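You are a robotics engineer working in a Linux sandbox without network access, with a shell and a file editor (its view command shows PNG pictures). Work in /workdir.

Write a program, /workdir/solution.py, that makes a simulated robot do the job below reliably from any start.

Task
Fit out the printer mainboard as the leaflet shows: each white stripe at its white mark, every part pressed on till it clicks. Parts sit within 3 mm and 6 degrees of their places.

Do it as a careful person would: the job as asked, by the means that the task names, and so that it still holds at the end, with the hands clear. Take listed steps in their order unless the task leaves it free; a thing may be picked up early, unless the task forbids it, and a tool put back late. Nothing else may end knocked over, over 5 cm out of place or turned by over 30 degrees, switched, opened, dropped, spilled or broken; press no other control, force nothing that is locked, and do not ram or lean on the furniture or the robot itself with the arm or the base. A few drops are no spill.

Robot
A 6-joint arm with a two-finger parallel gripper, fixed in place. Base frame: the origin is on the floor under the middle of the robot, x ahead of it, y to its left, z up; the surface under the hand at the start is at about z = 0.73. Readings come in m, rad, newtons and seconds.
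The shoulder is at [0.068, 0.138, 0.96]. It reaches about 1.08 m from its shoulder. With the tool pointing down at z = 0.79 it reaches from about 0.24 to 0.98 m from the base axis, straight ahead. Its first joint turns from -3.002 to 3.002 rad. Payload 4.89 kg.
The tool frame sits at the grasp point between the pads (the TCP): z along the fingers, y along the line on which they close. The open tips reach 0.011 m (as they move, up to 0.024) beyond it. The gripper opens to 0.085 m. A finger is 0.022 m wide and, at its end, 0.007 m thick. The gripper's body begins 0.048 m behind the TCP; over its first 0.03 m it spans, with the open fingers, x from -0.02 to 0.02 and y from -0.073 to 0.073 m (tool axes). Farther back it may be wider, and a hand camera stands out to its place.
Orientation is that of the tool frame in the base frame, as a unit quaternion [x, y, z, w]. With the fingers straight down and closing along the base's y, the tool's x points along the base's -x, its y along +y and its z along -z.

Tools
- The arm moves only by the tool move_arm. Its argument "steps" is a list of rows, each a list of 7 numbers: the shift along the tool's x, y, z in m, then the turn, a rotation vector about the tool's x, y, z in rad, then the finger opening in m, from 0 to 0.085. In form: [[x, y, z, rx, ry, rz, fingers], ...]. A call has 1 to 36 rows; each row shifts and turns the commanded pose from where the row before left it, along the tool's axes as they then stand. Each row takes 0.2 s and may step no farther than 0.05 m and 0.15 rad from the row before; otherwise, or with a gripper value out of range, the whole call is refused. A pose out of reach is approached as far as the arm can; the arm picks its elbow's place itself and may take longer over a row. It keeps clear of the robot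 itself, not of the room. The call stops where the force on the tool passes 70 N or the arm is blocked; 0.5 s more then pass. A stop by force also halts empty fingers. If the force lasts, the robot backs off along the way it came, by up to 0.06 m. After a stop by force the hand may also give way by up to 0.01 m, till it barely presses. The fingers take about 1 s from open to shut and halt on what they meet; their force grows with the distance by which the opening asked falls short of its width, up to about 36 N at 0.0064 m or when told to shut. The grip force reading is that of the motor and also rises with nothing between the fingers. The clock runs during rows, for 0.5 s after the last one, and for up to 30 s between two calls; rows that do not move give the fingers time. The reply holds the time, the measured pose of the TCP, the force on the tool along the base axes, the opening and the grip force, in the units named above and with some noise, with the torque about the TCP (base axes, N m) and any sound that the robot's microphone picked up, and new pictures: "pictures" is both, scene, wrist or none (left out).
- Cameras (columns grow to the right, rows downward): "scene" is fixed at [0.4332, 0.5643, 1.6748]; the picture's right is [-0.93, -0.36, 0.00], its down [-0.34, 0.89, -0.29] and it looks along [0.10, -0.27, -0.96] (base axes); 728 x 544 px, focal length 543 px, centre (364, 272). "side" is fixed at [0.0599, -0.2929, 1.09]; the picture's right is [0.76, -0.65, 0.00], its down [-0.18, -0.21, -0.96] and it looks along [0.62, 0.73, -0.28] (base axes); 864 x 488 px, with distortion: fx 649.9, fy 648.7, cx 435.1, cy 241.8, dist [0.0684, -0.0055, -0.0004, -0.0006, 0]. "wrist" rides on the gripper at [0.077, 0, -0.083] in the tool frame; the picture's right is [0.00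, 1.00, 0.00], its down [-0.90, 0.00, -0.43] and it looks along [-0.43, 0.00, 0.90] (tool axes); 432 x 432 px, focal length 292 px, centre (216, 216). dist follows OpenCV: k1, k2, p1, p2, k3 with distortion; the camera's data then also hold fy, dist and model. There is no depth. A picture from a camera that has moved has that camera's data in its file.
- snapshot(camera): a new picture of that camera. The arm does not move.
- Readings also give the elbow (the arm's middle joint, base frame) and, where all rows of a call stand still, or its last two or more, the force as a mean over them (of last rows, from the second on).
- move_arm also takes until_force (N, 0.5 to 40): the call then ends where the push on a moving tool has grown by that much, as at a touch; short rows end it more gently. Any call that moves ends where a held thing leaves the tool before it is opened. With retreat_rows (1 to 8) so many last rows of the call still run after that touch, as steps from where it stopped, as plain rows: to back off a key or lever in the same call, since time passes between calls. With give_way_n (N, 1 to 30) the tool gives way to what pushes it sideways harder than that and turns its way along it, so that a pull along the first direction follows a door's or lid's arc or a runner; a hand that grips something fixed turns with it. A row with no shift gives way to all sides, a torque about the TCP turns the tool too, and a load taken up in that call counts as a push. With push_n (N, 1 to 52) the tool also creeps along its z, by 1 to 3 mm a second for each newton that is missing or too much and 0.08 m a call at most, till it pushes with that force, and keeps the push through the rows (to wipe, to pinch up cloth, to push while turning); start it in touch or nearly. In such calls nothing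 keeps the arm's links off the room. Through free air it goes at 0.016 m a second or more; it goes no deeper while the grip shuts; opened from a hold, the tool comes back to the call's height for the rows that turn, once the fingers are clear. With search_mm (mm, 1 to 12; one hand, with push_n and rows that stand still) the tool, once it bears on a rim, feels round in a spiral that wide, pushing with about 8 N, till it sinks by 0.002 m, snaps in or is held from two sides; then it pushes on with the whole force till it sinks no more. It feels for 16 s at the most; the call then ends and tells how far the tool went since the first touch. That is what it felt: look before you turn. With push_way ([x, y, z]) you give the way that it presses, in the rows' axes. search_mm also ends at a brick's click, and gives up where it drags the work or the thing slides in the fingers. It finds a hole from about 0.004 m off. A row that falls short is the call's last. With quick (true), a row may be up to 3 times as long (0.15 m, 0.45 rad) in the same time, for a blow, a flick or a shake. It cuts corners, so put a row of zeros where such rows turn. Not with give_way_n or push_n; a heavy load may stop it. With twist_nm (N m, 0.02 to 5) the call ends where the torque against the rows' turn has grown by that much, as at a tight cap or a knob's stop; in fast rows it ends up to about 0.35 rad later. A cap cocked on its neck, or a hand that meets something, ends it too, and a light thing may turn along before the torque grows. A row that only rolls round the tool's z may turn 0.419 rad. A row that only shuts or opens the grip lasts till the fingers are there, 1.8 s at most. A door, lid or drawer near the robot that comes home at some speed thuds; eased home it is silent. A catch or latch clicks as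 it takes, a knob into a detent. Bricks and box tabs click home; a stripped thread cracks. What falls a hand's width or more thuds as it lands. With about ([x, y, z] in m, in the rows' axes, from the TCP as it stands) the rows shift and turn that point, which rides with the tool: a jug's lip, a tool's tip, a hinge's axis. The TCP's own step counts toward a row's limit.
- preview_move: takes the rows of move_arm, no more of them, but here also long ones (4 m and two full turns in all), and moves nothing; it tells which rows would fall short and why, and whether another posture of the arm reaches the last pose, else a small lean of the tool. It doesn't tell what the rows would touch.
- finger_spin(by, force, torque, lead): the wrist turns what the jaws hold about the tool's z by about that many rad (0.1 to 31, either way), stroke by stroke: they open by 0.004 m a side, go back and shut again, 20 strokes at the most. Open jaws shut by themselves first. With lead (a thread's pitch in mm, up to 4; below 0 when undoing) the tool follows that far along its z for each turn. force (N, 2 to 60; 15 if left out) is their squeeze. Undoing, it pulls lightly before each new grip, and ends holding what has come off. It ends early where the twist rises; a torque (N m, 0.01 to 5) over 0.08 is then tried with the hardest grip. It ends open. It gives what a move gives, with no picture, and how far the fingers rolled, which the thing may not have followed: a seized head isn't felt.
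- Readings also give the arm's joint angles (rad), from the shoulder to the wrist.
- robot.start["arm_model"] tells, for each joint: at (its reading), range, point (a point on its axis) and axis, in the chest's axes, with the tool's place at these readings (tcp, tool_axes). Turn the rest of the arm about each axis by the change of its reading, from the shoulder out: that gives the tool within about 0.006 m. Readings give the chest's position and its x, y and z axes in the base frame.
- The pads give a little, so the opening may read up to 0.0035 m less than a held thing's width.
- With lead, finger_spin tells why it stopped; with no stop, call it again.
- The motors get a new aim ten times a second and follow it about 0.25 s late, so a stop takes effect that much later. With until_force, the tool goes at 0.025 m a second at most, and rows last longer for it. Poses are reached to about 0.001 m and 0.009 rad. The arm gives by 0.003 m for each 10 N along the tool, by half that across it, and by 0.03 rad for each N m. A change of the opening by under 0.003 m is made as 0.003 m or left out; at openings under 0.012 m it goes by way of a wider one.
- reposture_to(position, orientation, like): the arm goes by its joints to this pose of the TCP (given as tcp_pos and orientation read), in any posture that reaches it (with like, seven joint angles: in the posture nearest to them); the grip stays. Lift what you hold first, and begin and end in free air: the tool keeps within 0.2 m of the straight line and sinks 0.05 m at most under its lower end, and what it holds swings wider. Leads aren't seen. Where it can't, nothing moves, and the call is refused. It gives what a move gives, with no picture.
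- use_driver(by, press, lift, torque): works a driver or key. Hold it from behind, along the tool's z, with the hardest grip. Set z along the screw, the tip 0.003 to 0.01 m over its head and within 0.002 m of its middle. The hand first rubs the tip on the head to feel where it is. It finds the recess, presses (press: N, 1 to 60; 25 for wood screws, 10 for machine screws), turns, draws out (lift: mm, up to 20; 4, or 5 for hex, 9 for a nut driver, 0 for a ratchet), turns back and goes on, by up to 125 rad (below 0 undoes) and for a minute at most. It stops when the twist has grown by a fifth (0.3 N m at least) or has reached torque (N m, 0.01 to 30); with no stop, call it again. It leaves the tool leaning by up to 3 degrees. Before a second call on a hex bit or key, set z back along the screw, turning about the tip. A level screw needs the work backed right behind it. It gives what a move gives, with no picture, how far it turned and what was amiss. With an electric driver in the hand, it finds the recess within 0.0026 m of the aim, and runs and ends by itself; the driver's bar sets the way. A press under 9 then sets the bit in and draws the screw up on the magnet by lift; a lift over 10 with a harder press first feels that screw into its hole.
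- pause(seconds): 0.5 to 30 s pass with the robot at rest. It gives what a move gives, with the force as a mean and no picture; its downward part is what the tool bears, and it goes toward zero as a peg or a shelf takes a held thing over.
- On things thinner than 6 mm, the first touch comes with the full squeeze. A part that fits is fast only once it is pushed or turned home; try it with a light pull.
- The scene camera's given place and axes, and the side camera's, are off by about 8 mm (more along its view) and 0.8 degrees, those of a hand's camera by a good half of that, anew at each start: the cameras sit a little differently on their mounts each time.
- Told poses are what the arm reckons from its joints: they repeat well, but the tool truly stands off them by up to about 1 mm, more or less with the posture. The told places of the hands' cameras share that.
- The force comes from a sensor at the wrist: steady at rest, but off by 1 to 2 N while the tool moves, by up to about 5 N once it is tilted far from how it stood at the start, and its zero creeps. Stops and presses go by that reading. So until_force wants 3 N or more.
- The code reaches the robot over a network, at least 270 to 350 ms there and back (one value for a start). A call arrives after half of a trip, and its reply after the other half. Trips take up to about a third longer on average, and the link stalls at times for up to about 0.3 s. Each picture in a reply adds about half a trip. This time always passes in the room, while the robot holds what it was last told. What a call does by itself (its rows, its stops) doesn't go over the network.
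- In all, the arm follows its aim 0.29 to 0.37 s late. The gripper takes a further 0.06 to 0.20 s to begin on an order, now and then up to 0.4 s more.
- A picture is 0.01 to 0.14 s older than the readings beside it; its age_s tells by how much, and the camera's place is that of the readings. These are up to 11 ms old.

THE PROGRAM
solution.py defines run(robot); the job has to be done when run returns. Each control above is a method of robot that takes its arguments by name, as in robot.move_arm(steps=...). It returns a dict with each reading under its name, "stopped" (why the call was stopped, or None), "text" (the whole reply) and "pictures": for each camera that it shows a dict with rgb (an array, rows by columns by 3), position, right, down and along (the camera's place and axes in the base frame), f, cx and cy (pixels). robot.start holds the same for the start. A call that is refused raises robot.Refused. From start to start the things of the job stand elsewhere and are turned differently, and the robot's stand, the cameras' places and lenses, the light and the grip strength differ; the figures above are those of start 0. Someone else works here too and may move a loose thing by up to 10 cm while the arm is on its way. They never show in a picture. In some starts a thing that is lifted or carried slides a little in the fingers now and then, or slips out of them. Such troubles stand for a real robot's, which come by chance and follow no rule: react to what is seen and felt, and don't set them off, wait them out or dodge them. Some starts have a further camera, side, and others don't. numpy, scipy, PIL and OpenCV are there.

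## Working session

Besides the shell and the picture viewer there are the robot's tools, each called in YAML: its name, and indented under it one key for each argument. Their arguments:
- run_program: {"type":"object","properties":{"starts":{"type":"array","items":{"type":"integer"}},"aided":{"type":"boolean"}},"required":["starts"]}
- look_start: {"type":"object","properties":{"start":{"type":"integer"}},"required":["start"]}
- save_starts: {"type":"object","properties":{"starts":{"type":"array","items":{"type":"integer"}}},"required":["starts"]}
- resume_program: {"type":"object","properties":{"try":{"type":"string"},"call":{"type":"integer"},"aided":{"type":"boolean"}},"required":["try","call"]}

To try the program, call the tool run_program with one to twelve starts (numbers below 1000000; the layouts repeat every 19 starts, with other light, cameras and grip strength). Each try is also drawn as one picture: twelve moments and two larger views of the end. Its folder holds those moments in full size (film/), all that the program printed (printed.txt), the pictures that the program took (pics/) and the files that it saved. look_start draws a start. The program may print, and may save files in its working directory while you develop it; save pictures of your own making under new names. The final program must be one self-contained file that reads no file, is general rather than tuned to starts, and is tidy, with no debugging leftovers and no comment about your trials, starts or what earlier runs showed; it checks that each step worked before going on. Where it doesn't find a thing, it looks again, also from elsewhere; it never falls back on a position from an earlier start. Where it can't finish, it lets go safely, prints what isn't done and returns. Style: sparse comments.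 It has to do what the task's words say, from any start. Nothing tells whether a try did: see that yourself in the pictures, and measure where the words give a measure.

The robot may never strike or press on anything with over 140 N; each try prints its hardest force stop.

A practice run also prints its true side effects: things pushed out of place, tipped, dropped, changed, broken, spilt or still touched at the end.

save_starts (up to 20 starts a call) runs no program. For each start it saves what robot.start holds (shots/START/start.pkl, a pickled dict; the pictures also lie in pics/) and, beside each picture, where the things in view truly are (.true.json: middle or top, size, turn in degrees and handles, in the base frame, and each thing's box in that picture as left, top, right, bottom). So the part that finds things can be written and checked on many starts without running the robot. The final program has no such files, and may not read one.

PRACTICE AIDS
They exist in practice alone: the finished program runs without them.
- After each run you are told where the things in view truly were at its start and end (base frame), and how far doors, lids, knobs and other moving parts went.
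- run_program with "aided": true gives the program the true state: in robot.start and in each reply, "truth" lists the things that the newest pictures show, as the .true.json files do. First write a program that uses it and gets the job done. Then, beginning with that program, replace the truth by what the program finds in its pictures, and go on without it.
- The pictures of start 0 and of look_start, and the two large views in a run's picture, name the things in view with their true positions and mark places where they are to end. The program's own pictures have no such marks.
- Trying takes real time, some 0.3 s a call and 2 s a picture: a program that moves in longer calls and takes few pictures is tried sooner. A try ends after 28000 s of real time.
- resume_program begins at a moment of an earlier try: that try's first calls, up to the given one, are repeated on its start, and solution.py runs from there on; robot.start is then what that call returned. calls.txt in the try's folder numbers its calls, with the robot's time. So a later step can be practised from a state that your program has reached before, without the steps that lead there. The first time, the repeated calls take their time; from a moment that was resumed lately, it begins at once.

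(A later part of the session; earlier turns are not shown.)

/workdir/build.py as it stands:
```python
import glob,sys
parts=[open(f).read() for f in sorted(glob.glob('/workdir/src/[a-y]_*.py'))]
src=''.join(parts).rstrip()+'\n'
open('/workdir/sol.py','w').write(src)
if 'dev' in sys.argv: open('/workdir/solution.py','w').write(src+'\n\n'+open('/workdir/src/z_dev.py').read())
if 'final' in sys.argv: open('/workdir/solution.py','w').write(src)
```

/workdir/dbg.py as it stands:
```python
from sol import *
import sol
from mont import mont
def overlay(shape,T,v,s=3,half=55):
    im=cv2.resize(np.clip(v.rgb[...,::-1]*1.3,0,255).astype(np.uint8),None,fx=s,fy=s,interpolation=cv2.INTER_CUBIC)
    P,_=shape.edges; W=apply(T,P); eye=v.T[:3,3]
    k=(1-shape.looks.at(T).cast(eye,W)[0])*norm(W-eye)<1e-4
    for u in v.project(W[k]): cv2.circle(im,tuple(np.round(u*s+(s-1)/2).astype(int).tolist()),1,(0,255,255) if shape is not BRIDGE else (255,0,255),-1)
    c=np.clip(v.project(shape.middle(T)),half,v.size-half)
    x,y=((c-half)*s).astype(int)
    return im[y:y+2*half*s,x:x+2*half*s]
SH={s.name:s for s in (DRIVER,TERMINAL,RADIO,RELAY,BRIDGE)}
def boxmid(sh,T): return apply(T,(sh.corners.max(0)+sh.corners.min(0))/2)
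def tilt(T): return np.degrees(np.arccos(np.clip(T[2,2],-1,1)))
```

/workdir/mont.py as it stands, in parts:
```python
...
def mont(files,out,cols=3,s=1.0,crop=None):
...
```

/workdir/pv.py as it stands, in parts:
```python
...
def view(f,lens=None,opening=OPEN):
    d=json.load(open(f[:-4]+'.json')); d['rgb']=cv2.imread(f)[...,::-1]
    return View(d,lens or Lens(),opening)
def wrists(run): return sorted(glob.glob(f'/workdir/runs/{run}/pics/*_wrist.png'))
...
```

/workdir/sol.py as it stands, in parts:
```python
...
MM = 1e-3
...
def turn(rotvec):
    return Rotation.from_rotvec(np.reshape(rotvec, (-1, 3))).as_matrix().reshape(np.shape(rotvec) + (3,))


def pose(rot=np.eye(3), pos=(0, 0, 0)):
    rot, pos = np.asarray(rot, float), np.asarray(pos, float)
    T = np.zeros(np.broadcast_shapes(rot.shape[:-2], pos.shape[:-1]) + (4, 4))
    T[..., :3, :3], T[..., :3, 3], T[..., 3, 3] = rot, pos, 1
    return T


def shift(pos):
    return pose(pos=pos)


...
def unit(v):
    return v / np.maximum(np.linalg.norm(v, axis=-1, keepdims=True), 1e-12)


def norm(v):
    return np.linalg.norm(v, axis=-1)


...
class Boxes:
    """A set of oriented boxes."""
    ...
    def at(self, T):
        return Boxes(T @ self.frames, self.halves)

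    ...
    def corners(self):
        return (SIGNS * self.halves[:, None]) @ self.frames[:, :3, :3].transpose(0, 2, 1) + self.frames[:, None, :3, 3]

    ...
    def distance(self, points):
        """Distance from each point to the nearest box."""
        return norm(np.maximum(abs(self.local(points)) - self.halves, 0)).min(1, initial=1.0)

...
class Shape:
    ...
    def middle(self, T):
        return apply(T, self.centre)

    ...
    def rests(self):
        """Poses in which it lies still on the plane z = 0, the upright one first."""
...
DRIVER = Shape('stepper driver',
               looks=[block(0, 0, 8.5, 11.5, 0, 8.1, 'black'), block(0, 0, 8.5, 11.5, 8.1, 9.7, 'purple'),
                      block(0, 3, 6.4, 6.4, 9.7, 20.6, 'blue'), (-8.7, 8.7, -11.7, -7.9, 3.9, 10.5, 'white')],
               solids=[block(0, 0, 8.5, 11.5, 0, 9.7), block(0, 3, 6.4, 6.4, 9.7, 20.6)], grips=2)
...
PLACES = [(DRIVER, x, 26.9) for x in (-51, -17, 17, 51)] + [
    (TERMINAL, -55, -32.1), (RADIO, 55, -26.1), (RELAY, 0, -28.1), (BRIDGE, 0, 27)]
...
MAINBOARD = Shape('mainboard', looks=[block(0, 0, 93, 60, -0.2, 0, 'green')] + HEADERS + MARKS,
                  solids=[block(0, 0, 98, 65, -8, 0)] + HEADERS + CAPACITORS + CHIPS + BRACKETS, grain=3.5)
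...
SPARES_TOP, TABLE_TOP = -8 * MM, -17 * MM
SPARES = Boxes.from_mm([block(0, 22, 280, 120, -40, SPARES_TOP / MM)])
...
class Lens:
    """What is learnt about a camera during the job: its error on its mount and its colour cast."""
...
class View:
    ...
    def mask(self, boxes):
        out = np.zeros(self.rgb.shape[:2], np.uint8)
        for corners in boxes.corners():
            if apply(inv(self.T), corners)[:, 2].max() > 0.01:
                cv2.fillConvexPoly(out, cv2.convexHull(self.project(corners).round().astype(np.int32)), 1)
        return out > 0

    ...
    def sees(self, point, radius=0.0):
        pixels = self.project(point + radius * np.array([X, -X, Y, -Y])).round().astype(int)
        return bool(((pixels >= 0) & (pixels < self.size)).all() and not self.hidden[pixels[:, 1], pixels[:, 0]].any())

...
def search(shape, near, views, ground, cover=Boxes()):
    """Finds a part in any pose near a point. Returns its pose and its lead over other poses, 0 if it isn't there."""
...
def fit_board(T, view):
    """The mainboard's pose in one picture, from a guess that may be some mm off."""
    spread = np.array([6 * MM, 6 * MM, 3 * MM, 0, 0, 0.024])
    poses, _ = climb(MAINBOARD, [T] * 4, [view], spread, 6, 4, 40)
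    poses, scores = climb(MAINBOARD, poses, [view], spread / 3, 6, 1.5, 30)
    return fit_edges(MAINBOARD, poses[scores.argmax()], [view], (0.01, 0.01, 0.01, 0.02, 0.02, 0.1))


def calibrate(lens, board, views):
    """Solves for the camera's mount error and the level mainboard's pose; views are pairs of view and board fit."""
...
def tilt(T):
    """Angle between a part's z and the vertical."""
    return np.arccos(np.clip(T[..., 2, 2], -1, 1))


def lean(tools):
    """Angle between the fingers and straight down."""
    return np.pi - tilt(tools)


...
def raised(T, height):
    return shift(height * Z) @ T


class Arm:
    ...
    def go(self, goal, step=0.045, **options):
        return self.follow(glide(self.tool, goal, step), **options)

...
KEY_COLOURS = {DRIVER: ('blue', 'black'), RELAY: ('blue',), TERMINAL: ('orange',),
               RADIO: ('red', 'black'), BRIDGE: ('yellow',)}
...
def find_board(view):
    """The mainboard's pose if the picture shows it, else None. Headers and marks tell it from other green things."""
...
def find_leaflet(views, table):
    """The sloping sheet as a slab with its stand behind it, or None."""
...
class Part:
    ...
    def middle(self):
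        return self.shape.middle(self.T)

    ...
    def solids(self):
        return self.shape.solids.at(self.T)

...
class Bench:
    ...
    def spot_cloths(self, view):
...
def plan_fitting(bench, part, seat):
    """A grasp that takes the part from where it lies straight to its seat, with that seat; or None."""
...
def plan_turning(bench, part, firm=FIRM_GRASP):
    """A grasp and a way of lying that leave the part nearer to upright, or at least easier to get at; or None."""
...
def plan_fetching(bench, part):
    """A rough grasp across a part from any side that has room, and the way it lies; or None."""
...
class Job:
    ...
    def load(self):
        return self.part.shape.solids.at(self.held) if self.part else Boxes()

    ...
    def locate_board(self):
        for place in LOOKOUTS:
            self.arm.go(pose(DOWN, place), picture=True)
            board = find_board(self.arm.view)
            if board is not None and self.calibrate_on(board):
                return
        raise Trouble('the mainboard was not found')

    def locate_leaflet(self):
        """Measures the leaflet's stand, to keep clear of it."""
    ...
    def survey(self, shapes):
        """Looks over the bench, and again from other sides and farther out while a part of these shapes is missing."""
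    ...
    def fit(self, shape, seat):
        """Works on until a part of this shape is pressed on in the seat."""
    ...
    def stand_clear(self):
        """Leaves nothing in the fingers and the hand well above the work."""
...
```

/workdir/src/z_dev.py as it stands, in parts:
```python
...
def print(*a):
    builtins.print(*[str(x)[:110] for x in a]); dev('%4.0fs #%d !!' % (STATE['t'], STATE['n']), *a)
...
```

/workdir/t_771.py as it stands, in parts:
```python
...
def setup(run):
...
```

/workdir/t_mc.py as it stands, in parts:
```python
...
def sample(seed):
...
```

```bash
cd /workdir && cat src/a_geom.py src/b_shapes.py; cat t_mc.py t_mc3.py dev_rest.py dev_rest2.py dev_drag.py t_950.py t_771.py
```

```text
"""Fits out the printer mainboard: drivers, terminal block, radio, relay, then the fan bridge."""
import itertools
from contextlib import suppress
from dataclasses import dataclass
from functools import cached_property

import cv2
import numpy as np
from scipy.optimize import least_squares
from scipy.spatial import ConvexHull
from scipy.spatial.transform import Rotation

MM = 1e-3
X, Y, Z = np.eye(3)
SIGNS = np.array(list(itertools.product((-1, 1), repeat=3)))


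class Trouble(Exception):
    """A step did not work out."""


# ---------------------------------------------------------------- geometry

def turn(rotvec):
    return Rotation.from_rotvec(np.reshape(rotvec, (-1, 3))).as_matrix().reshape(np.shape(rotvec) + (3,))


def pose(rot=np.eye(3), pos=(0, 0, 0)):
    rot, pos = np.asarray(rot, float), np.asarray(pos, float)
    T = np.zeros(np.broadcast_shapes(rot.shape[:-2], pos.shape[:-1]) + (4, 4))
    T[..., :3, :3], T[..., :3, 3], T[..., 3, 3] = rot, pos, 1
    return T


def shift(pos):
    return pose(pos=pos)


def inv(T):
    return np.linalg.inv(T)


def apply(T, points):
    return np.asarray(points) @ T[:3, :3].T + T[:3, 3]


def unit(v):
    return v / np.maximum(np.linalg.norm(v, axis=-1, keepdims=True), 1e-12)


def norm(v):
    return np.linalg.norm(v, axis=-1)


def angle_between(A, B):
    trace = (A[..., :3, :3] * B[..., :3, :3]).sum((-1, -2))
    return np.arccos(np.clip((trace - 1) / 2, -1, 1))


def swing(a, b):
    """Rotation vector of the shortest turn from direction a to direction b."""
    axis = np.cross(a, b)
    if norm(axis) < 1e-9:
        axis = np.cross(a, X if abs(a[0]) < 0.9 else Y) * 1e-9
    return unit(axis) * np.arctan2(norm(np.cross(a, b)), np.dot(a, b))


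def nudged(T, step, centre):
    """T shifted by step[:3] and turned by step[3:] about its own point `centre`."""
    rot = turn(step[..., 3:]) @ T[..., :3, :3]
    return pose(rot, T[..., :3, 3] + step[..., :3] + (T[..., :3, :3] - rot) @ centre)


def sphere_points(n):
    z = 1 - (2 * np.arange(n) + 1) / n
    a = np.arange(n) * np.pi * (3 - 5 ** 0.5)
    return np.c_[np.sqrt(1 - z * z) * np.cos(a), np.sqrt(1 - z * z) * np.sin(a), z]


class Boxes:
    """A set of oriented boxes."""

    def __init__(self, frames=(), halves=()):
        self.frames = np.reshape(frames, (-1, 4, 4))
        self.halves = np.reshape(halves, (-1, 3))

    @classmethod
    def from_mm(cls, rows):
        """Rows of x0, x1, y0, y1, z0, z1."""
        ends = np.array([row[:6] for row in rows], float).reshape(-1, 3, 2) * MM
        return cls(shift(ends.mean(2)), abs(ends[..., 1] - ends[..., 0]) / 2)

    def __add__(self, other):
        return Boxes(np.r_[self.frames, other.frames], np.r_[self.halves, other.halves])

    def __getitem__(self, which):
        return Boxes(self.frames[which], self.halves[which])

    def __len__(self):
        return len(self.halves)

    def at(self, T):
        return Boxes(T @ self.frames, self.halves)

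    def grown(self, by):
        return Boxes(self.frames, self.halves + by)

    def corners(self):
        return (SIGNS * self.halves[:, None]) @ self.frames[:, :3, :3].transpose(0, 2, 1) + self.frames[:, None, :3, 3]

    def local(self, points):
        return np.einsum('nbi,bij->nbj', np.reshape(points, (-1, 1, 3)) - self.frames[:, :3, 3], self.frames[:, :3, :3])

    def distance(self, points):
        """Distance from each point to the nearest box."""
        return norm(np.maximum(abs(self.local(points)) - self.halves, 0)).min(1, initial=1.0)

    def cast(self, eye, points):
        """First box on each ray from the eye: its range (1 at the point) and its index (-1 for none)."""
        origin = self.local(eye)
        way = self.local(points) - origin
        way[abs(way) < 1e-12] = 1e-12
        a, b = (-self.halves - origin) / way, (self.halves - origin) / way
        near, far = np.minimum(a, b).max(2), np.maximum(a, b).min(2)
        near[(near > far) | (far < 0)] = np.inf
        first = near.min(1)
        return first, np.where(np.isfinite(first), near.argmin(1), -1)

    def gaps(self, poses, others, limit=0.03):
        """Clearance to `others` (a lower bound, at most `limit`) of each of these boxes at each pose."""
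        poses = np.reshape(poses, (-1, 4, 4))
        if len(poses) > 1000:
            return np.vstack([self.gaps(poses[k:k + 1000], others, limit) for k in range(0, len(poses), 1000)])
        frames = poses[:, None] @ self.frames
        out = np.full(frames.shape[:2], limit)
        rough = norm(np.maximum(abs(others.local(frames[..., :3, 3])) - others.halves, 0))
        n, i, j = np.nonzero(rough.reshape(*out.shape, len(others)) < (norm(self.halves) + limit)[:, None])
        if len(n):
            rel = inv(others.frames)[j] @ frames[n, i]
            rot, mine, theirs = rel[:, :3, :3].transpose(0, 2, 1), self.halves[i], others.halves[j]
            crossed = np.cross(rot[:, :, None], np.eye(3)).reshape(-1, 9, 3)
            axes = unit(np.concatenate([np.broadcast_to(np.eye(3), rot.shape), rot, crossed], 1))
            apart = (abs(axes @ rel[:, :3, 3:]) - abs(axes) @ theirs[..., None]
                     - abs(axes @ rel[:, :3, :3]) @ mine[..., None])[..., 0]
            np.minimum.at(out, (n, i), np.where(norm(axes) > 0.5, apart, -1).max(1))
        return out


# ---------------------------------------------------------------- shapes of the things (mm)

DIRECTIONS = sphere_points(300)


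class Shape:
    """A thing made of boxes. Its origin is the middle of its underside; a stripe lies toward -y."""

    def __init__(self, name, looks, solids, grips=1, symmetric=False, grain=2.0):
        self.name, self.symmetric, self.grain = name, symmetric, grain * MM
        self.looks, self.colours = Boxes.from_mm(looks), np.array([row[6] for row in looks])
        self.solids, self.grips = Boxes.from_mm(solids), grips
        self.corners = self.solids.corners().reshape(-1, 3)
        self.centre = np.average(self.solids.frames[:, :3, 3], 0, self.solids.halves.prod(1))
        self.radius = norm(self.corners - self.centre).max()

    def middle(self, T):
        return apply(T, self.centre)

    @cached_property
    def skin(self):
        """Surface points, their colours, and the area that each shows toward each of DIRECTIONS."""
        points, normals, areas, colours = [], [], [], []
        for frame, half, colour in zip(self.looks.frames, self.looks.halves, self.colours):
            for axis, side in itertools.product(range(3), (-1, 1)):
                counts = np.maximum(np.round(2 * half / self.grain), 1).astype(int)
                counts[axis] = 1
                grid = np.stack(np.meshgrid(*[(np.arange(n) + 0.5) / n * 2 - 1 for n in counts]), -1).reshape(-1, 3)
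                grid[:, axis] = side
                points.append(apply(frame, grid * half))
                normals += [np.eye(3)[axis] * side] * len(grid)
                areas += [4 * half.prod() / half[axis] / len(grid)] * len(grid)
                colours += [colour] * len(grid)
        points, normals, areas, colours = np.vstack(points), np.array(normals), np.array(areas), np.array(colours)
        keep = (self.looks.distance(points + normals * 0.02 * MM) > 0) & (areas > 0.2 * self.grain ** 2)
        points, normals, areas, colours = points[keep], normals[keep], areas[keep], colours[keep]
        shown = np.maximum(DIRECTIONS @ normals.T, 0) * areas
        for row, way in zip(shown, DIRECTIONS):
            front = row > 0
            row[front] *= self.looks.cast(way * 10, points[front])[0] > 1 - 0.1 * MM / 10
        return points, np.array([SHADES.index(c) for c in colours]), shown.astype(np.float32)

    @cached_property
    def edges(self):
        """Points along the edges of the boxes, with the edges' directions."""
        points, ways = [], []
        for frame, half in zip(self.looks.frames, self.looks.halves):
            for axis, a, b in itertools.product(range(3), (-1, 1), (-1, 1)):
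                reach = half[axis] - 0.8 * MM
                if reach > 0:
                    for t in np.linspace(-reach, reach, 2 + int(3 * reach / self.grain)):
                        point = np.roll([0, a, b], axis) * half + np.eye(3)[axis] * t
                        points.append(apply(frame, point))
                        ways.append(np.eye(3)[axis])
        return np.array(points), np.array(ways)

    @cached_property
    def rests(self):
        """Poses in which it lies still on the plane z = 0, the upright one first."""
        hull = ConvexHull(self.corners)
        found = []
        for *normal, offset in sorted(np.unique(hull.equations.round(6), axis=0), key=lambda e: e[2]):
            T = pose(turn(swing(np.array(normal), -Z)), -offset * Z)
            T[:2, 3] -= self.middle(T)[:2]
            corners = apply(T, self.corners)
            foot = ConvexHull(corners[corners[:, 2] < 0.05 * MM, :2])
            if foot.equations[:, 2].max() < -0.03 * MM and self.middle(T)[2] < 30 * MM + self.corners[:, 2].max() / 2:
                found.append(T)
        return found


def block(x, y, half_x, half_y, z0, z1, *colour):
    return (x - half_x, x + half_x, y - half_y, y + half_y, z0, z1, *colour)


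DRIVER = Shape('stepper driver',
               looks=[block(0, 0, 8.5, 11.5, 0, 8.1, 'black'), block(0, 0, 8.5, 11.5, 8.1, 9.7, 'purple'),
                      block(0, 3, 6.4, 6.4, 9.7, 20.6, 'blue'), (-8.7, 8.7, -11.7, -7.9, 3.9, 10.5, 'white')],
               solids=[block(0, 0, 8.5, 11.5, 0, 9.7), block(0, 3, 6.4, 6.4, 9.7, 20.6)], grips=2)
SCREWS = (-12, -4, 4, 12)
TERMINAL = Shape('terminal block',
                 looks=[block(0, 0, 17, 8, 0, 19, 'orange'), (-17.2, 17.2, -8.4, -4.7, 15.6, 19.4, 'white'),
                        block(0, 0, 12, 3.5, -0.1, 0, 'hollow')]
                 + [block(x, 2, 2, 2, 19, 19.8, 'screw') for x in SCREWS]
                 + [block(x, -8, 2.5, 0.1, 8, 13, 'port') for x in SCREWS],
                 solids=[block(0, 0, 17, 8, 0, 19)])
RADIO = Shape('radio module',
              looks=[block(0, 0, 13, 18, 0, 10, 'black'), block(0, 0, 13, 18, 10, 11.6, 'red'),
                     block(0, 4, 8, 8.5, 11.6, 14.6, 'metal'), (-13.2, 13.2, -18.4, -14.5, 5.2, 12.3, 'white')],
              solids=[block(0, 0, 13, 18, 0, 11.6), block(0, 4, 8, 8.5, 11.6, 14.6)], grain=2.5)
RELAY = Shape('bed relay',
              looks=[block(0, 0, 11, 13, 0, 23, 'blue'), block(0, 0, 6, 5.5, 23, 23.1, 'print'),
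                     block(0, 0, 7, 8, -0.1, 0, 'hollow')],
              solids=[block(0, 0, 11, 13, 0, 23)], symmetric=True, grain=2.5)
BRIDGE_BOXES = [block(0, 0, 20, 20, 28, 41, 'black')] + [
    box for side in (-1, 1) for box in (block(side * 54.75, 0, 34.75, 11, 29, 32, 'yellow'),
                                        block(side * 83, 0, 6.5, 11, 0, 29, 'yellow'))]
BRIDGE = Shape('fan bridge', looks=BRIDGE_BOXES, solids=BRIDGE_BOXES, symmetric=True, grain=4.5)

# The leaflet's steps in their order, with each part's place on the mainboard.
PLACES = [(DRIVER, x, 26.9) for x in (-51, -17, 17, 51)] + [
    (TERMINAL, -55, -32.1), (RADIO, 55, -26.1), (RELAY, 0, -28.1), (BRIDGE, 0, 27)]
HEADER_HEIGHT = 6 * MM
HEADERS = [block(x, 26.9, 4.3, 7.3, 0, 5.7, 'black') for x in (-51, -17, 17, 51)] + [
    block(-55, -32.1, 12, 3.5, 0, 5.7, 'black'), block(55, -26.1, 7, 8, 0, 5.7, 'black'),
    block(0, -28.1, 7, 8, 0, 5.7, 'black')] + [block(x, 27, 3.3, 7.3, 0, 5.7, 'white') for x in (-83, 83)]
MARKS = [block(x, 12, 8.5, 2, 0, 0.2, 'white') for x in (-51, -17, 17, 51)] + [
    block(-55, -44.1, 17, 2, 0, 0.2, 'white'), block(55, -47.1, 13, 2, 0, 0.2, 'white')]
CAPACITORS = [block(x, 54.5, 3.3, 3.3, 0, 8) for x in (-40, -5, 29, 64)]
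CHIPS = [block(-28, -5, 6.5, 6, 0, 2), block(28, -3, 5, 3.5, 0, 2)]
BRACKETS = [block(a * 94, b * 62, 12, 12, -8, -0.5) for a in (-1, 1) for b in (-1, 1)]
MAINBOARD = Shape('mainboard', looks=[block(0, 0, 93, 60, -0.2, 0, 'green')] + HEADERS + MARKS,
                  solids=[block(0, 0, 98, 65, -8, 0)] + HEADERS + CAPACITORS + CHIPS + BRACKETS, grain=3.5)
FITTINGS = Shape('headers and marks', looks=HEADERS + MARKS, solids=HEADERS, grain=2.5)
# What the mainboard stands on, in its frame.
SPARES_TOP, TABLE_TOP = -8 * MM, -17 * MM
SPARES = Boxes.from_mm([block(0, 22, 280, 120, -40, SPARES_TOP / MM)])
TABLE = Boxes.from_mm([block(0, 0, 2000, 2000, -200, TABLE_TOP / MM)])


# ---------------------------------------------------------------- the hand (tool frame)

OPEN = 0.085
CAMERA = pose(np.array([[0, -0.9027, -0.4303], [1, 0, 0], [0, -0.4303, 0.9027]]), (0.077, 0, -0.0826))
DOWN = np.diag([-1.0, 1.0, -1.0])
PAD_HALF_WIDTH, PAD_LENGTH = 11 * MM, 37 * MM


def tip(opening):
    """How far the fingertips reach beyond the TCP: they swing on parallel links."""
    return np.sqrt(0.0575 ** 2 - (opening / 2 - 0.0057) ** 2) - 0.033


def fingers(opening, closing_to=None):
    """The pads and their backs, swept over a range of openings."""
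    narrow = opening if closing_to is None else closing_to
    inner, outer, end = narrow / 2 / MM, opening / 2 / MM, tip(narrow) / MM
    return Boxes.from_mm([(-x, x, side * inner, side * (outer + y), end - 38, end - z)
                          for side in (-1, 1) for x, y, z in ((11, 7.5, 0), (7.5, 13.5, 6))])


def hand_body(opening):
    half, end = opening / 2 / MM, tip(opening) / MM
    knuckles = [(-19, 19, side * half, side * (half + 33), -50, end - 37) for side in (-1, 1)]
    return (Boxes.from_mm(knuckles + [(-20, 20, -73, 73, -80, -44), (-39, 39, -42, 42, -200, -72),
                                      (-60, -38, -20, 20, -118, -72), (38, 80, -6, 6, -122, -92)])
            + Boxes.from_mm([(-15, 15, -15, 15, -28, 1)]).at(CAMERA))


from t_771 import *
import time
from multiprocessing import Pool
if not os.path.exists('benches.pkl'):
    B=[]
    for run in sorted(glob.glob('runs/014*')):
        lens,b=setup(os.path.basename(run))
        if len(b.leaflet): B.append((b.board,b.leaflet.frames,b.leaflet.halves))
    pickle.dump(B,open('benches.pkl','wb'))
B=pickle.load(open('benches.pkl','rb'))
def sample(seed):
    rng=np.random.default_rng(seed); board,lf,lh=B[rng.integers(len(B))]
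    b=Bench(board); b.leaflet=Boxes(lf,lh)
    k=rng.choice([0,1,2,3,3,4,5,6]); shape=PLACES[k][0]
    b.fitted=[Part(s,board@shift((x*MM,y*MM,0))) for s,x,y in PLACES[:k]]
    kind=['leaflet','edge','main'][seed%3]
    ob={'leaflet':b.leaflet,'edge':SPARES.at(board),'main':MAINBOARD.solids.at(board)}[kind]
    for _ in range(20000):
        xy=apply(board,(rng.uniform(-.33,.33),rng.uniform(-.15,.25),0)); z=b.floor(xy)
        if z>board[2,3]-MM: continue
        if kind=='edge' and z>board[2,3]+TABLE_TOP+MM: continue
        T=pose(turn(rng.uniform(0,7)*Z),(*xy[:2],z+0.1*MM))@shape.rests[rng.integers(len(shape.rests))]
        if shape.solids.gaps(T,b.ground+b.leaflet+b.mounted).min()<0: continue
        g=shape.solids.gaps(T,ob).min()
        if g<10*MM:
            p=Part(shape,T); p.sure=True; b.loose=[p]
            return b,p,kind,g,board@shift((PLACES[k][1]*MM,PLACES[k][2]*MM,0))
def one(seed):
    s=sample(seed)
    if not s: return None
    b,p,kind,g,seat=s; t=time.time()
    r=plan_fitting(b,p,seat) or plan_turning(b,p)
    return seed,kind,p.shape.name[:5],round(tilt(p.T)),round(g*1e3,1),r and round(float(r[0].merit),2),(apply(inv(b.board),p.middle)*1e3).round().astype(int).tolist(),round(time.time()-t)
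if __name__=='__main__':
    R=[r for r in Pool(2).map(one,range(int(sys.argv[1]),int(sys.argv[2])),1) if r]
    for kind in ('leaflet','edge','main'):
        a=[r for r in R if r[1]==kind]; print(kind,len(a),'none',sum(r[5] is None for r in a),'weak',sum(r[5] is not None and r[5]<1.3 for r in a))
        for r in a:
            if r[5] is None or r[5]<1.0: print('   ',r)
from t_mc import *
for seed in (48,126):
    b,p,kind,g,seat=sample(seed)
    for k in range(2):
        r=plan_dragging(b,p); print(seed,r and (np.degrees(lean(r[0])).round(),r[1]*1e3,r[0][:3,1].round(2).tolist()))
        p.T=shift(r[1])@p.T; r=plan_turning(b,p); print('   gap to step',p.shape.solids.gaps(p.T,SPARES.at(b.board)).min()*1e3,'then',r and r[0].merit)
board,lf,lh,cf,ch,T=pickle.load(open('c912.pkl','rb'))
b=Bench(board); b.leaflet=Boxes(lf,lh); b.cloths=Boxes(cf,ch); p=Part(DRIVER,T); p.sure=True; b.loose=[p]
for k in range(3):
    b.setbacks+=[p.middle]*2; r=plan_dragging(b,p); print(k,r and (np.degrees(lean(r[0])).round(),r[1]*1e3))


def run(robot):
    job = Job(robot)
    job.arm.go(raised(job.arm.tool, 0.03))
    job.locate_board(); job.locate_leaflet(); bench = job.bench
    bench.fitted = [Part(s, bench.board @ shift((x * MM, y * MM, 0))) for s, x, y in PLACES[:3]]
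    job.survey(KEY_COLOURS)
    bench.cloths += Boxes(np.array(%s), np.array(%s))
    drag = Job.drag
    Job.drag = lambda *a: (print('drag', a[3]), drag(*a))
    for shape, x, y in PLACES[3:]:
        job.fit(shape, job.bench.board @ shift((x * MM, y * MM, 0)))
    print('done')
    job.stand_clear()


def run(robot):
    job = Job(robot)
    credit = Bench.credit
    Bench.credit = lambda b, p: credit(b, p) * (0.5 if p.shape is RADIO and p.middle[1] < 0.1 else 1)
    job.arm.go(raised(job.arm.tool, 0.03))
    job.locate_board(); job.locate_leaflet(); bench = job.bench
    bench.fitted = [Part(s, bench.board @ shift((x * MM, y * MM, 0))) for s, x, y in PLACES[:3]]
    job.survey(KEY_COLOURS)
    print([(p.shape.name, (p.middle * 1e3).round().tolist()) for p in bench.loose])
    for shape, x, y in PLACES[3:6]:
        job.fit(shape, job.bench.board @ shift((x * MM, y * MM, 0)))
        print('fitted', shape.name)
    job.stand_clear()


def run(robot):
    job = Job(robot)
    job.arm.go(raised(job.arm.tool, 0.03))
    job.locate_board(); job.locate_leaflet(); bench = job.bench
    bench.fitted = [Part(s, bench.board @ shift((x * MM, y * MM, 0))) for s, x, y in PLACES[:3]]
    job.survey(KEY_COLOURS)
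    note = Arm.note
    def spy(arm, reply):
        note(arm, reply)
        if arm.opening == 0 and arm.tool[2, 3] < 0.80: print('      z %.1f' % (arm.tool[2, 3] * 1e3), reply['force'], str(reply['stopped'])[:40])
    Arm.note = spy
    for shape, n in ((DRIVER, 3), (TERMINAL, 1), (RADIO, 1), (RELAY, 1)):
        part = job.examine(job.candidate(shape))
        for k in range(n):
            plan = None
            while not plan:
                bench.setbacks += [part.middle] * 2
                plan = plan_dragging(bench, part)
            a = part.middle; t = np.degrees(tilt(part.T))
            job.drag(part, *plan)
            part = job.examine(job.candidate(shape), overview=False)
            print(shape.name, 'way', (plan[1] * 1e3).round(), 'lean %.0f' % np.degrees(lean(plan[0])), 'went', ((part.middle - a) * 1e3).round(), 'tilt %.0f -> %.0f' % (t, np.degrees(tilt(part.T))))
    job.stand_clear()
from t_771 import *
run='021_start950641'
fs=wrists(run); print(len(fs)); lens,b=setup(run)
tg=np.array([0.908,0.568,0.739]); ims=[]
for f in fs[9:]:
    v=view(f,lens)
    if v.sees(tg,0.005):
        im=cv2.imread(f); cv2.putText(im,os.path.basename(f)[:3],(5,25),0,0.8,(0,0,255),2); cv2.circle(im,tuple(v.project(tg).astype(int).tolist()),25,(0,255,255),1); ims.append(im)
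print(len(ims)); mont(ims[-8:],'/workdir/m1.png',4,0.85)
print(b.leaflet.frames.round(3).tolist(),b.leaflet.halves)
from pv import *
from mont import mont
import sys
def setup(run):
    lens=Lens(); fs=wrists(run)
    v=view(fs[1],lens); board=find_board(v)
    around = v.mask(SPARES.at(board)) & ~v.mask(MAINBOARD.solids.at(board)) & ~v.hidden
    grey=np.median(v.rgb[around],0); lens.cast=grey/grey.mean(); fits=[]
    for f in fs[2:7]:
        v=view(f,lens); T,s=fit_board(fits[0][1] if fits else board,v)
        if s>0.4: fits.append((v,T))
    board=calibrate(lens,fits[0][1],fits)
    b=Bench(board); b.leaflet=find_leaflet([view(f,lens) for f in fs[7:9]],board[2,3]+TABLE_TOP) or Boxes()
    return lens,b
if __name__=='__main__':
    run='013_start771340'; lens,b=setup(run); print(b.board[:3,3]*1e3)
    ims=[]
    for n in ['017','025','026','189','195','196','197','203','210','306','311','312']:
        v=view(f'runs/{run}/pics/{n}_wrist.png',lens)
        free=~v.hidden&~v.mask(b.leaflet)
        print('---',n)
        tgt=None
        for colour in ('orange','blue','black'):
            for p in b.seeds(v,colour,free):
                if p[1]>0.45:
                    found=[b.sketch(s,p,v) for s,k in KEY_COLOURS.items() if colour in k]
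                    print(colour,p*1e3,[(q.shape.name[:6],round(match(q.shape,q.T,[v]),2),round(q.evidence*1e6),int(tilt(q.T)),q.shown_in(v)) for q in found])
        c=v.project(np.array([0.55,0.497,0.74])).astype(int); c=np.clip(c,30,400)
        cr=lambda a:cv2.resize(a[c[1]-30:c[1]+30,c[0]-30:c[0]+30],None,fx=4,fy=4,interpolation=cv2.INTER_NEAREST)
        ims+= [cr(np.clip(v.rgb[...,::-1]*1.5,0,255).astype(np.uint8)),cr(np.repeat((v.colour['black']*255).astype(np.uint8)[...,None],3,2))]
    mont(ims,'/workdir/m1.png',6,1)
```

```bash
cd /workdir && python3 build.py && cat > t_mc3.py <<'E'
from t_mc import *
def show(b,p,tag):
    t=time.time(); r=plan_fetching(b,p)
    if r:
        g,rest=r; tool=p.T@g.tool
        print(tag,p.shape.name,'tilt %.0f'%np.degrees(tilt(p.T)),'lean %.0f'%np.degrees(lean(tool)),'slack %.1f'%(g.slack*1e3),'t %.1f'%(time.time()-t))
    else: print(tag,p.shape.name,'tilt %.0f'%np.degrees(tilt(p.T)),None,'t %.1f'%(time.time()-t))
for seed in (48,126):
    b,p,kind,g,seat=sample(seed); show(b,p,seed)
board,lf,lh,cf,ch,T=pickle.load(open('c912.pkl','rb'))
b=Bench(board); b.leaflet=Boxes(lf,lh); b.cloths=Boxes(cf,ch); p=Part(DRIVER,T); p.sure=True; b.loose=[p]
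for k in range(3):
    b.setbacks+=[p.middle]*2; show(b,p,'cloth%d'%k)
lens,b0=setup('021_start950641')
print(b0.board[:3,3])
rng=np.random.default_rng(0)
for r in (0.95,1.0,1.04,1.07,1.1):
  for rest in (0,1,2,3):
    b=Bench(b0.board); b.leaflet=b0.leaflet
    xy=unit(np.array([0.908,0.568]))*r
    shape=DRIVER
    T=pose(turn(rng.uniform(0,7)*Z),(*xy,b.board[2,3]+TABLE_TOP))@shape.rests[rest]
    p=Part(shape,T); p.sure=True; b.loose=[p]
    seat=b.board@shift((51*MM,26.9*MM,0))
    a=plan_fitting(b,p,seat); c=plan_turning(b,p)
    show(b,p,f'r={r} fit={bool(a)} turn={bool(c)}')
E
python3 t_mc3.py; tail -30 runs/021_start950641/calls.txt | cut -c1-200; cat runs/021_start950641/printed.txt
```

```text
48 stepper driver tilt 5157 lean 20 slack 13.0 t 0.4
126 stepper driver tilt 7255 None t 0.0
cloth0 stepper driver tilt 5781 None t 0.1
cloth1 stepper driver tilt 5781 None t 0.1
cloth2 stepper driver tilt 5781 lean 0 slack 14.2 t 0.4
[0.7 0.3 0.7]
r=0.95 fit=True turn=True stepper driver tilt 0 None t 0.1
r=0.95 fit=False turn=True stepper driver tilt 5157 None t 0.0
r=0.95 fit=False turn=True stepper driver tilt 5157 None t 0.1
r=0.95 fit=False turn=True stepper driver tilt 5157 None t 0.0
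r=1.0 fit=False turn=True stepper driver tilt 0 None t 0.0
r=1.0 fit=False turn=True stepper driver tilt 5157 None t 0.0
r=1.0 fit=False turn=True stepper driver tilt 5157 None t 0.0
r=1.0 fit=False turn=True stepper driver tilt 5157 None t 0.0
r=1.04 fit=False turn=True stepper driver tilt 0 lean 30 slack 15.1 t 0.4
r=1.04 fit=False turn=True stepper driver tilt 5157 lean 30 slack 13.0 t 0.3
r=1.04 fit=False turn=True stepper driver tilt 5157 lean 30 slack 7.5 t 0.3
r=1.04 fit=False turn=True stepper driver tilt 5157 lean 30 slack 10.9 t 0.3
r=1.07 fit=False turn=False stepper driver tilt 0 lean 40 slack 12.0 t 0.4
r=1.07 fit=False turn=True stepper driver tilt 5157 lean 30 slack 15.9 t 0.6
r=1.07 fit=False turn=True stepper driver tilt 5157 lean 30 slack 8.1 t 0.3
r=1.07 fit=False turn=False stepper driver tilt 5157 lean 40 slack 10.9 t 0.3
r=1.1 fit=False turn=False stepper driver tilt 0 None t 0.1
r=1.1 fit=False turn=False stepper driver tilt 5157 None t 0.1
r=1.1 fit=False turn=False stepper driver tilt 5157 None t 0.0
r=1.1 fit=False turn=False stepper driver tilt 5157 None t 0.1
184 628.9 s move_arm
185 631.6 s move_arm
186 634.3 s move_arm
187 637.0 s move_arm
188 639.6 s move_arm
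189 642.2 s move_arm
190 644.9 s move_arm
191 647.4 s move_arm
192 649.9 s move_arm
193 652.5 s move_arm
194 655.0 s move_arm
195 657.3 s move_arm
196 659.9 s move_arm
197 662.4 s move_arm
198 665.0 s move_arm
199 667.5 s move_arm
200 670.1 s move_arm
201 672.7 s move_arm
202 675.3 s move_arm
203 677.9 s move_arm
204 680.5 s move_arm
205 683.2 s move_arm
206 685.8 s move_arm
207 688.3 s move_arm
208 690.8 s move_arm
209 693.4 s move_arm
210 695.8 s move_arm
211 698.1 s move_arm
212 700.6 s move_arm
213 704.2 s move_arm
Looking again: stopped in row 17: the held thing left the tool; the commanded pose is now the measured one
Looking again: the stepper driver may have been moved
Looking again: the stepper driver may have been moved
Looking again: no place to look from
Looking again: no place to look from
Looking again: no place to look from
Looking again: no place to look from
Looking again: no place to look from
Looking again: no place to look from
Looking again: no place to look from
Looking again: no place to look from
Looking again: no place to look from
Looking again: no place to look from
Looking again: no place to look from
Looking again: no place to look from
Looking again: no place to look from
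Looking again: no place to look from
Looking again: no place to look from
Looking again: no place to look from
Looking again: no place to look from
Looking again: no place to look from
Looking again: no place to look from
Looking again: no place to look from
Looking again: no place to look from
Looking again: no place to look from
Looking again: no place to look from
Looking again: no place to look from
Looking again: no place to look from
Looking again: no place to look from
Looking again: no place to look from
Looking again: no place to look from
Looking again: no place to look from
Looking again: no place to look from
Stopped: the stepper driver could not be fitted. Not fitted: stepper driver, terminal block, radio module, bed relay, fan bridge
```

```bash
cd /workdir && cp solution.py final_v4.py && cat > dev_far.py <<'E'


def run(robot):
    job = Job(robot)
    job.arm.go(raised(job.arm.tool, 0.03))
    job.locate_board(); job.locate_leaflet(); bench = job.bench
    bench.fitted = [Part(s, bench.board @ shift((x * MM, y * MM, 0))) for s, x, y in PLACES[:3]]
    job.survey(KEY_COLOURS)
    print([(p.shape.name, (p.middle * 1e3).round().tolist()) for p in bench.loose])
    take = Job.take
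    def spy(job, part, grasp, rest=None):
        print('take', part.shape.name, (part.middle * 1e3).round(), 'tilt %.0f' % np.degrees(tilt(part.T)), 'lean %.0f' % np.degrees(lean(part.T @ grasp.tool)), 'slack', grasp.slack)
        take(job, part, grasp, rest)
        print('   width', job.arm.width)
    Job.take = spy
    for shape, x, y in PLACES[3:4]:
        job.fit(shape, job.bench.board @ shift((x * MM, y * MM, 0)))
        print('fitted', shape.name)
    job.stand_clear()
E
cat sol.py dev_far.py > solution.py; grep -n "" runs/021_start950641/calls.txt | sed -n 160,186p | cut -c1-160
```

```text
160:160 562.1 s move_arm
161:161 563.8 s move_arm
162:162 565.7 s move_arm
163:163 567.1 s move_arm
164:164 571.3 s move_arm
165:165 575.9 s move_arm
166:166 583.2 s move_arm
167:167 587.0 s move_arm
168:168 589.4 s move_arm
169:169 591.4 s move_arm
170:170 593.2 s move_arm
171:171 595.0 s move_arm
172:172 596.4 s move_arm
173:173 598.6 s move_arm
174:174 601.7 s move_arm
175:175 604.9 s move_arm
176:176 607.2 s move_arm
177:177 614.6 s move_arm
178:178 616.6 s move_arm
179:179 618.2 s move_arm
180:180 620.1 s move_arm
181:181 621.5 s move_arm
182:182 623.5 s move_arm
183:183 626.4 s move_arm
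184:184 628.9 s move_arm
185:185 631.6 s move_arm
186:186 634.3 s move_arm
```

resume_program:
  try: "021_start950641"
  call: 186

```text
start 950641: the program crashed; ended at 2006 s after 235 calls; force stops 0; side effects: none; picture: runs/022_start950641/film.png
truly, at the start (base frame, m): stepper driver middle [0.677, 0.568, 0.747], turned -76.0 degrees; stepper driver middle [0.789, 0.525, 0.747], turned 116.0 degrees; stepper driver middle [0.673, 0.47, 0.747], turned -8.0 degrees; stepper driver middle [0.839, 0.595, 0.747], turned -36.0 degrees; terminal block middle [0.596, 0.542, 0.738], turned -108.0 degrees; bed relay middle [0.838, 0.131, 0.75], turned 16.0 degrees; radio module middle [0.689, 0.146, 0.746], turned 149.0 degrees; fan bridge middle [0.853, 0.366, 0.759], turned 95.0 degrees
truly, at the end (base frame, m): stepper driver middle [0.74, 0.347, 0.757], turned -90.0 degrees; stepper driver middle [0.908, 0.568, 0.739], turned 7.0 degrees; stepper driver middle [0.74, 0.381, 0.757], turned -90.0 degrees; stepper driver middle [0.74, 0.313, 0.757], turned -90.0 degrees; terminal block middle [0.596, 0.542, 0.738], turned -108.0 degrees; bed relay middle [0.838, 0.131, 0.75], turned 16.0 degrees; radio module middle [0.689, 0.146, 0.746], turned 149.0 degrees; fan bridge middle [0.853, 0.366, 0.759], turned 95.0 degrees; mainboard leaflet middle [1.024, 0.342, 0.863], turned -91.0 degrees; pink screen cloth middle [0.805, 0.763, 0.751], its own corners [[0.766, 0.851, 0.732], [0.789, 0.76, 0.731], [0.841, 0.697, 0.731], [0.822, 0.795, 0.78]], 20% lying open; printer spares board middle [0.735, 0.33, 0.737], turned -90.0 degrees; printer mainboard middle [0.713, 0.33, 0.747], turned -90.0 degrees
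[('fan bridge', [857.0, 368.0, 756.0]), ('bed relay', [839.0, 131.0, 750.0]), ('terminal block', [598.0, 543.0, 737.0]), ('radio module', [689.0, 148.0, 745.0]), ('stepper driver', [906.0, 570.0, 740.0])]
Looking again: no room to take the stepper driver
Looking again: the stepper driver is not where it was seen
Looking again: no room to take the stepper driver
Looking again: no room to take the stepper driver
Looking again: the stepper driver is not where it was seen
Looking again: no stepper driver was found
Looking again: the stepper driver is not where it was seen
Looking again: the stepper driver is not where it was seen
Looking again: no stepper driver was found
Looking again: no room to take the stepper driver
Looking again: no room to take the stepper driver
Looking again: the stepper driver is not where it was seen
Looking again: no room to take the stepper driver
Looking again: the stepper driver is not where it was seen
Looking again: no stepper driver was found
Looking again: the stepper driver is not where it was seen
Looking again: no room to take the stepper driver
Looking again: no room to take the stepper driver
Looking again: the stepper driver is not where it was seen
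Looking again: no stepper driver was found
Looking again: the stepper driver is not where it was seen
Looking again: no room to take the stepper driver
Looking again: no room to take the stepper driver
Looking again: no room to take the stepper driver
Looking again: no room to take the stepper driver
Looking again: no room to take the stepper driver
Looking again: no room to take the stepper driver
Looking again: no room to take the stepper driver
Looking again: no room to take the stepper driver
Looking again: no room to take the stepper driver
Traceback (most recent call last):
  File "solution.py", line 1584, in run
    job.fit(shape, job.bench.board @ shift((x * MM, y * MM, 0)))
    ~~~~~~~^^^^^^^^^^^^^^^^^^^^^^^^^^^^^^^^^^^^^^^^^^^^^^^^^^^^^
  File "solution.py", line 1541, in fit
    raise Trouble(f'the {shape.name} could not be fitted')
<run_path>.Trouble: the stepper driver could not be fitted
```

View /workdir/runs/022_start950641/film.png

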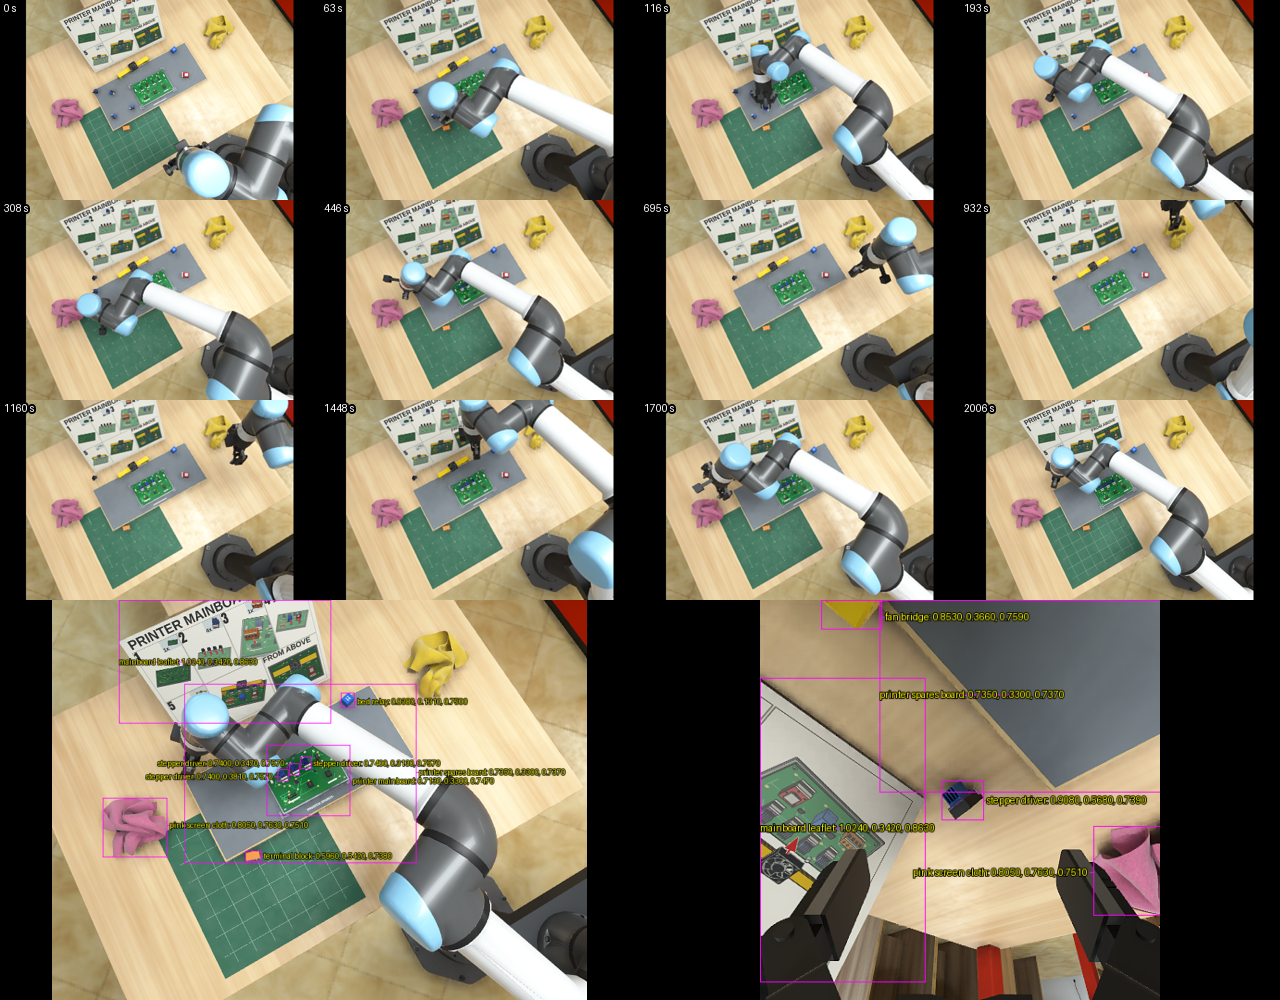

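```bash
cd /workdir && cp final_v4.py solution.py && ls runs/022_start950641/pics | head -50 | tr '\n' ' '; cat pv.py mont.py
```

```text
229_wrist.json 229_wrist.png 231_wrist.json 231_wrist.png 232_wrist.json 232_wrist.png 233_wrist.json 233_wrist.png 234_wrist.json 234_wrist.png 235_wrist.json 235_wrist.png 237_wrist.json 237_wrist.png 238_wrist.json 238_wrist.png 239_wrist.json 239_wrist.png 240_wrist.json 240_wrist.png 241_wrist.json 241_wrist.png 242_wrist.json 242_wrist.png 243_wrist.json 243_wrist.png 244_wrist.json 244_wrist.png 245_wrist.json 245_wrist.png 247_wrist.json 247_wrist.png 248_wrist.json 248_wrist.png 249_wrist.json 249_wrist.png 250_wrist.json 250_wrist.png 251_wrist.json 251_wrist.png 252_wrist.json 252_wrist.png 254_wrist.json 254_wrist.png 255_wrist.json 255_wrist.png 256_wrist.json 256_wrist.png 257_wrist.json 257_wrist.png from dbg import *
import json,glob,os,pickle
np.set_printoptions(precision=1,suppress=True,linewidth=220)
def view(f,lens=None,opening=OPEN):
    d=json.load(open(f[:-4]+'.json')); d['rgb']=cv2.imread(f)[...,::-1]
    return View(d,lens or Lens(),opening)
def wrists(run): return sorted(glob.glob(f'/workdir/runs/{run}/pics/*_wrist.png'))
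RUNS=sorted(os.path.basename(p) for p in glob.glob('/workdir/runs/0*') if os.path.basename(p)[:3]>='007')
import sys,cv2,numpy as np
def mont(files,out,cols=3,s=1.0,crop=None):
    ims=[cv2.imread(f) if isinstance(f,str) else f for f in files]
    if crop: ims=[i[crop[1]:crop[3],crop[0]:crop[2]] for i in ims]
    ims=[cv2.resize(i,None,fx=s,fy=s,interpolation=cv2.INTER_CUBIC) for i in ims]
    h=max(i.shape[0] for i in ims);w=max(i.shape[1] for i in ims)
    rows=(len(ims)+cols-1)//cols
    M=np.zeros((rows*h,cols*w,3),np.uint8)
    for k,i in enumerate(ims): M[k//cols*h:k//cols*h+i.shape[0],k%cols*w:k%cols*w+i.shape[1]]=i
    cv2.imwrite(out,M)
if __name__=='__main__':
    mont(sys.argv[4:],sys.argv[1],int(sys.argv[2]),float(sys.argv[3]))
```

```bash
cd /workdir && cat > t_950b.py <<'E'
from t_771 import *
import sol
run='022_start950641'
fs=wrists(run); lens=Lens()
fs=[fs[0]]+fs
v=view(fs[1],lens); board=find_board(v)
around = v.mask(SPARES.at(board)) & ~v.mask(MAINBOARD.solids.at(board)) & ~v.hidden
grey=np.median(v.rgb[around],0); lens.cast=grey/grey.mean(); fits=[]
for f in fs[2:7]:
    v=view(f,lens); T,s=fit_board(fits[0][1] if fits else board,v)
    if s>0.4: fits.append((v,T))
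board=calibrate(lens,fits[0][1],fits)
b=Bench(board); b.leaflet=find_leaflet([view(f,lens) for f in fs[7:9]],board[2,3]+TABLE_TOP)
print((b.leaflet.corners()*1e3).round(), b.leaflet.halves*1e3)
tg=np.array([0.908,0.568,0.739])
vs=[view(f,lens) for f in fs[9:40]]
for v in vs[:12]:
    for box,_ in b.spot_cloths(v):
        if b.cloths.distance(box.corners()[0]).max() > 0.02: b.cloths+=box
close=[v for v in vs if v.sees(tg,0.01) and norm(v.T[:3,3]-tg)<0.27]
print(len(close))
T,lead=search(DRIVER,tg,close[:3],b.ground); print(lead,DRIVER.middle(T)*1e3,tilt(T)); print(T[:3,:3].round(2).tolist())
pickle.dump((b.board,b.leaflet.frames,b.leaflet.halves,b.cloths.frames,b.cloths.halves,T),open('c950.pkl','wb'))
ims=[]
for v in close[:6]:
    im=np.clip(v.rgb[...,::-1],0,255).astype(np.uint8).copy()
    m=v.mask(b.leaflet); im[m]=im[m]*0.7+np.array([0,0,70])
    ims.append(im)
mont(ims,'/workdir/m1.png',3,1)
E
python3 t_950b.py
```

```text
Traceback (most recent call last):
  File "/workdir/t_950b.py", line 7, in <module>
    around = v.mask(SPARES.at(board)) & ~v.mask(MAINBOARD.solids.at(board)) & ~v.hidden
                    ~~~~~~~~~^^^^^^^
  File "/workdir/sol.py", line 103, in at
    return Boxes(T @ self.frames, self.halves)
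                 ~~^~~~~~~~~~~~~
ValueError: matmul: Input operand 0 does not have enough dimensions (has 0, gufunc core with signature (n?,k),(k,m?)->(n?,m?) requires 1)
```

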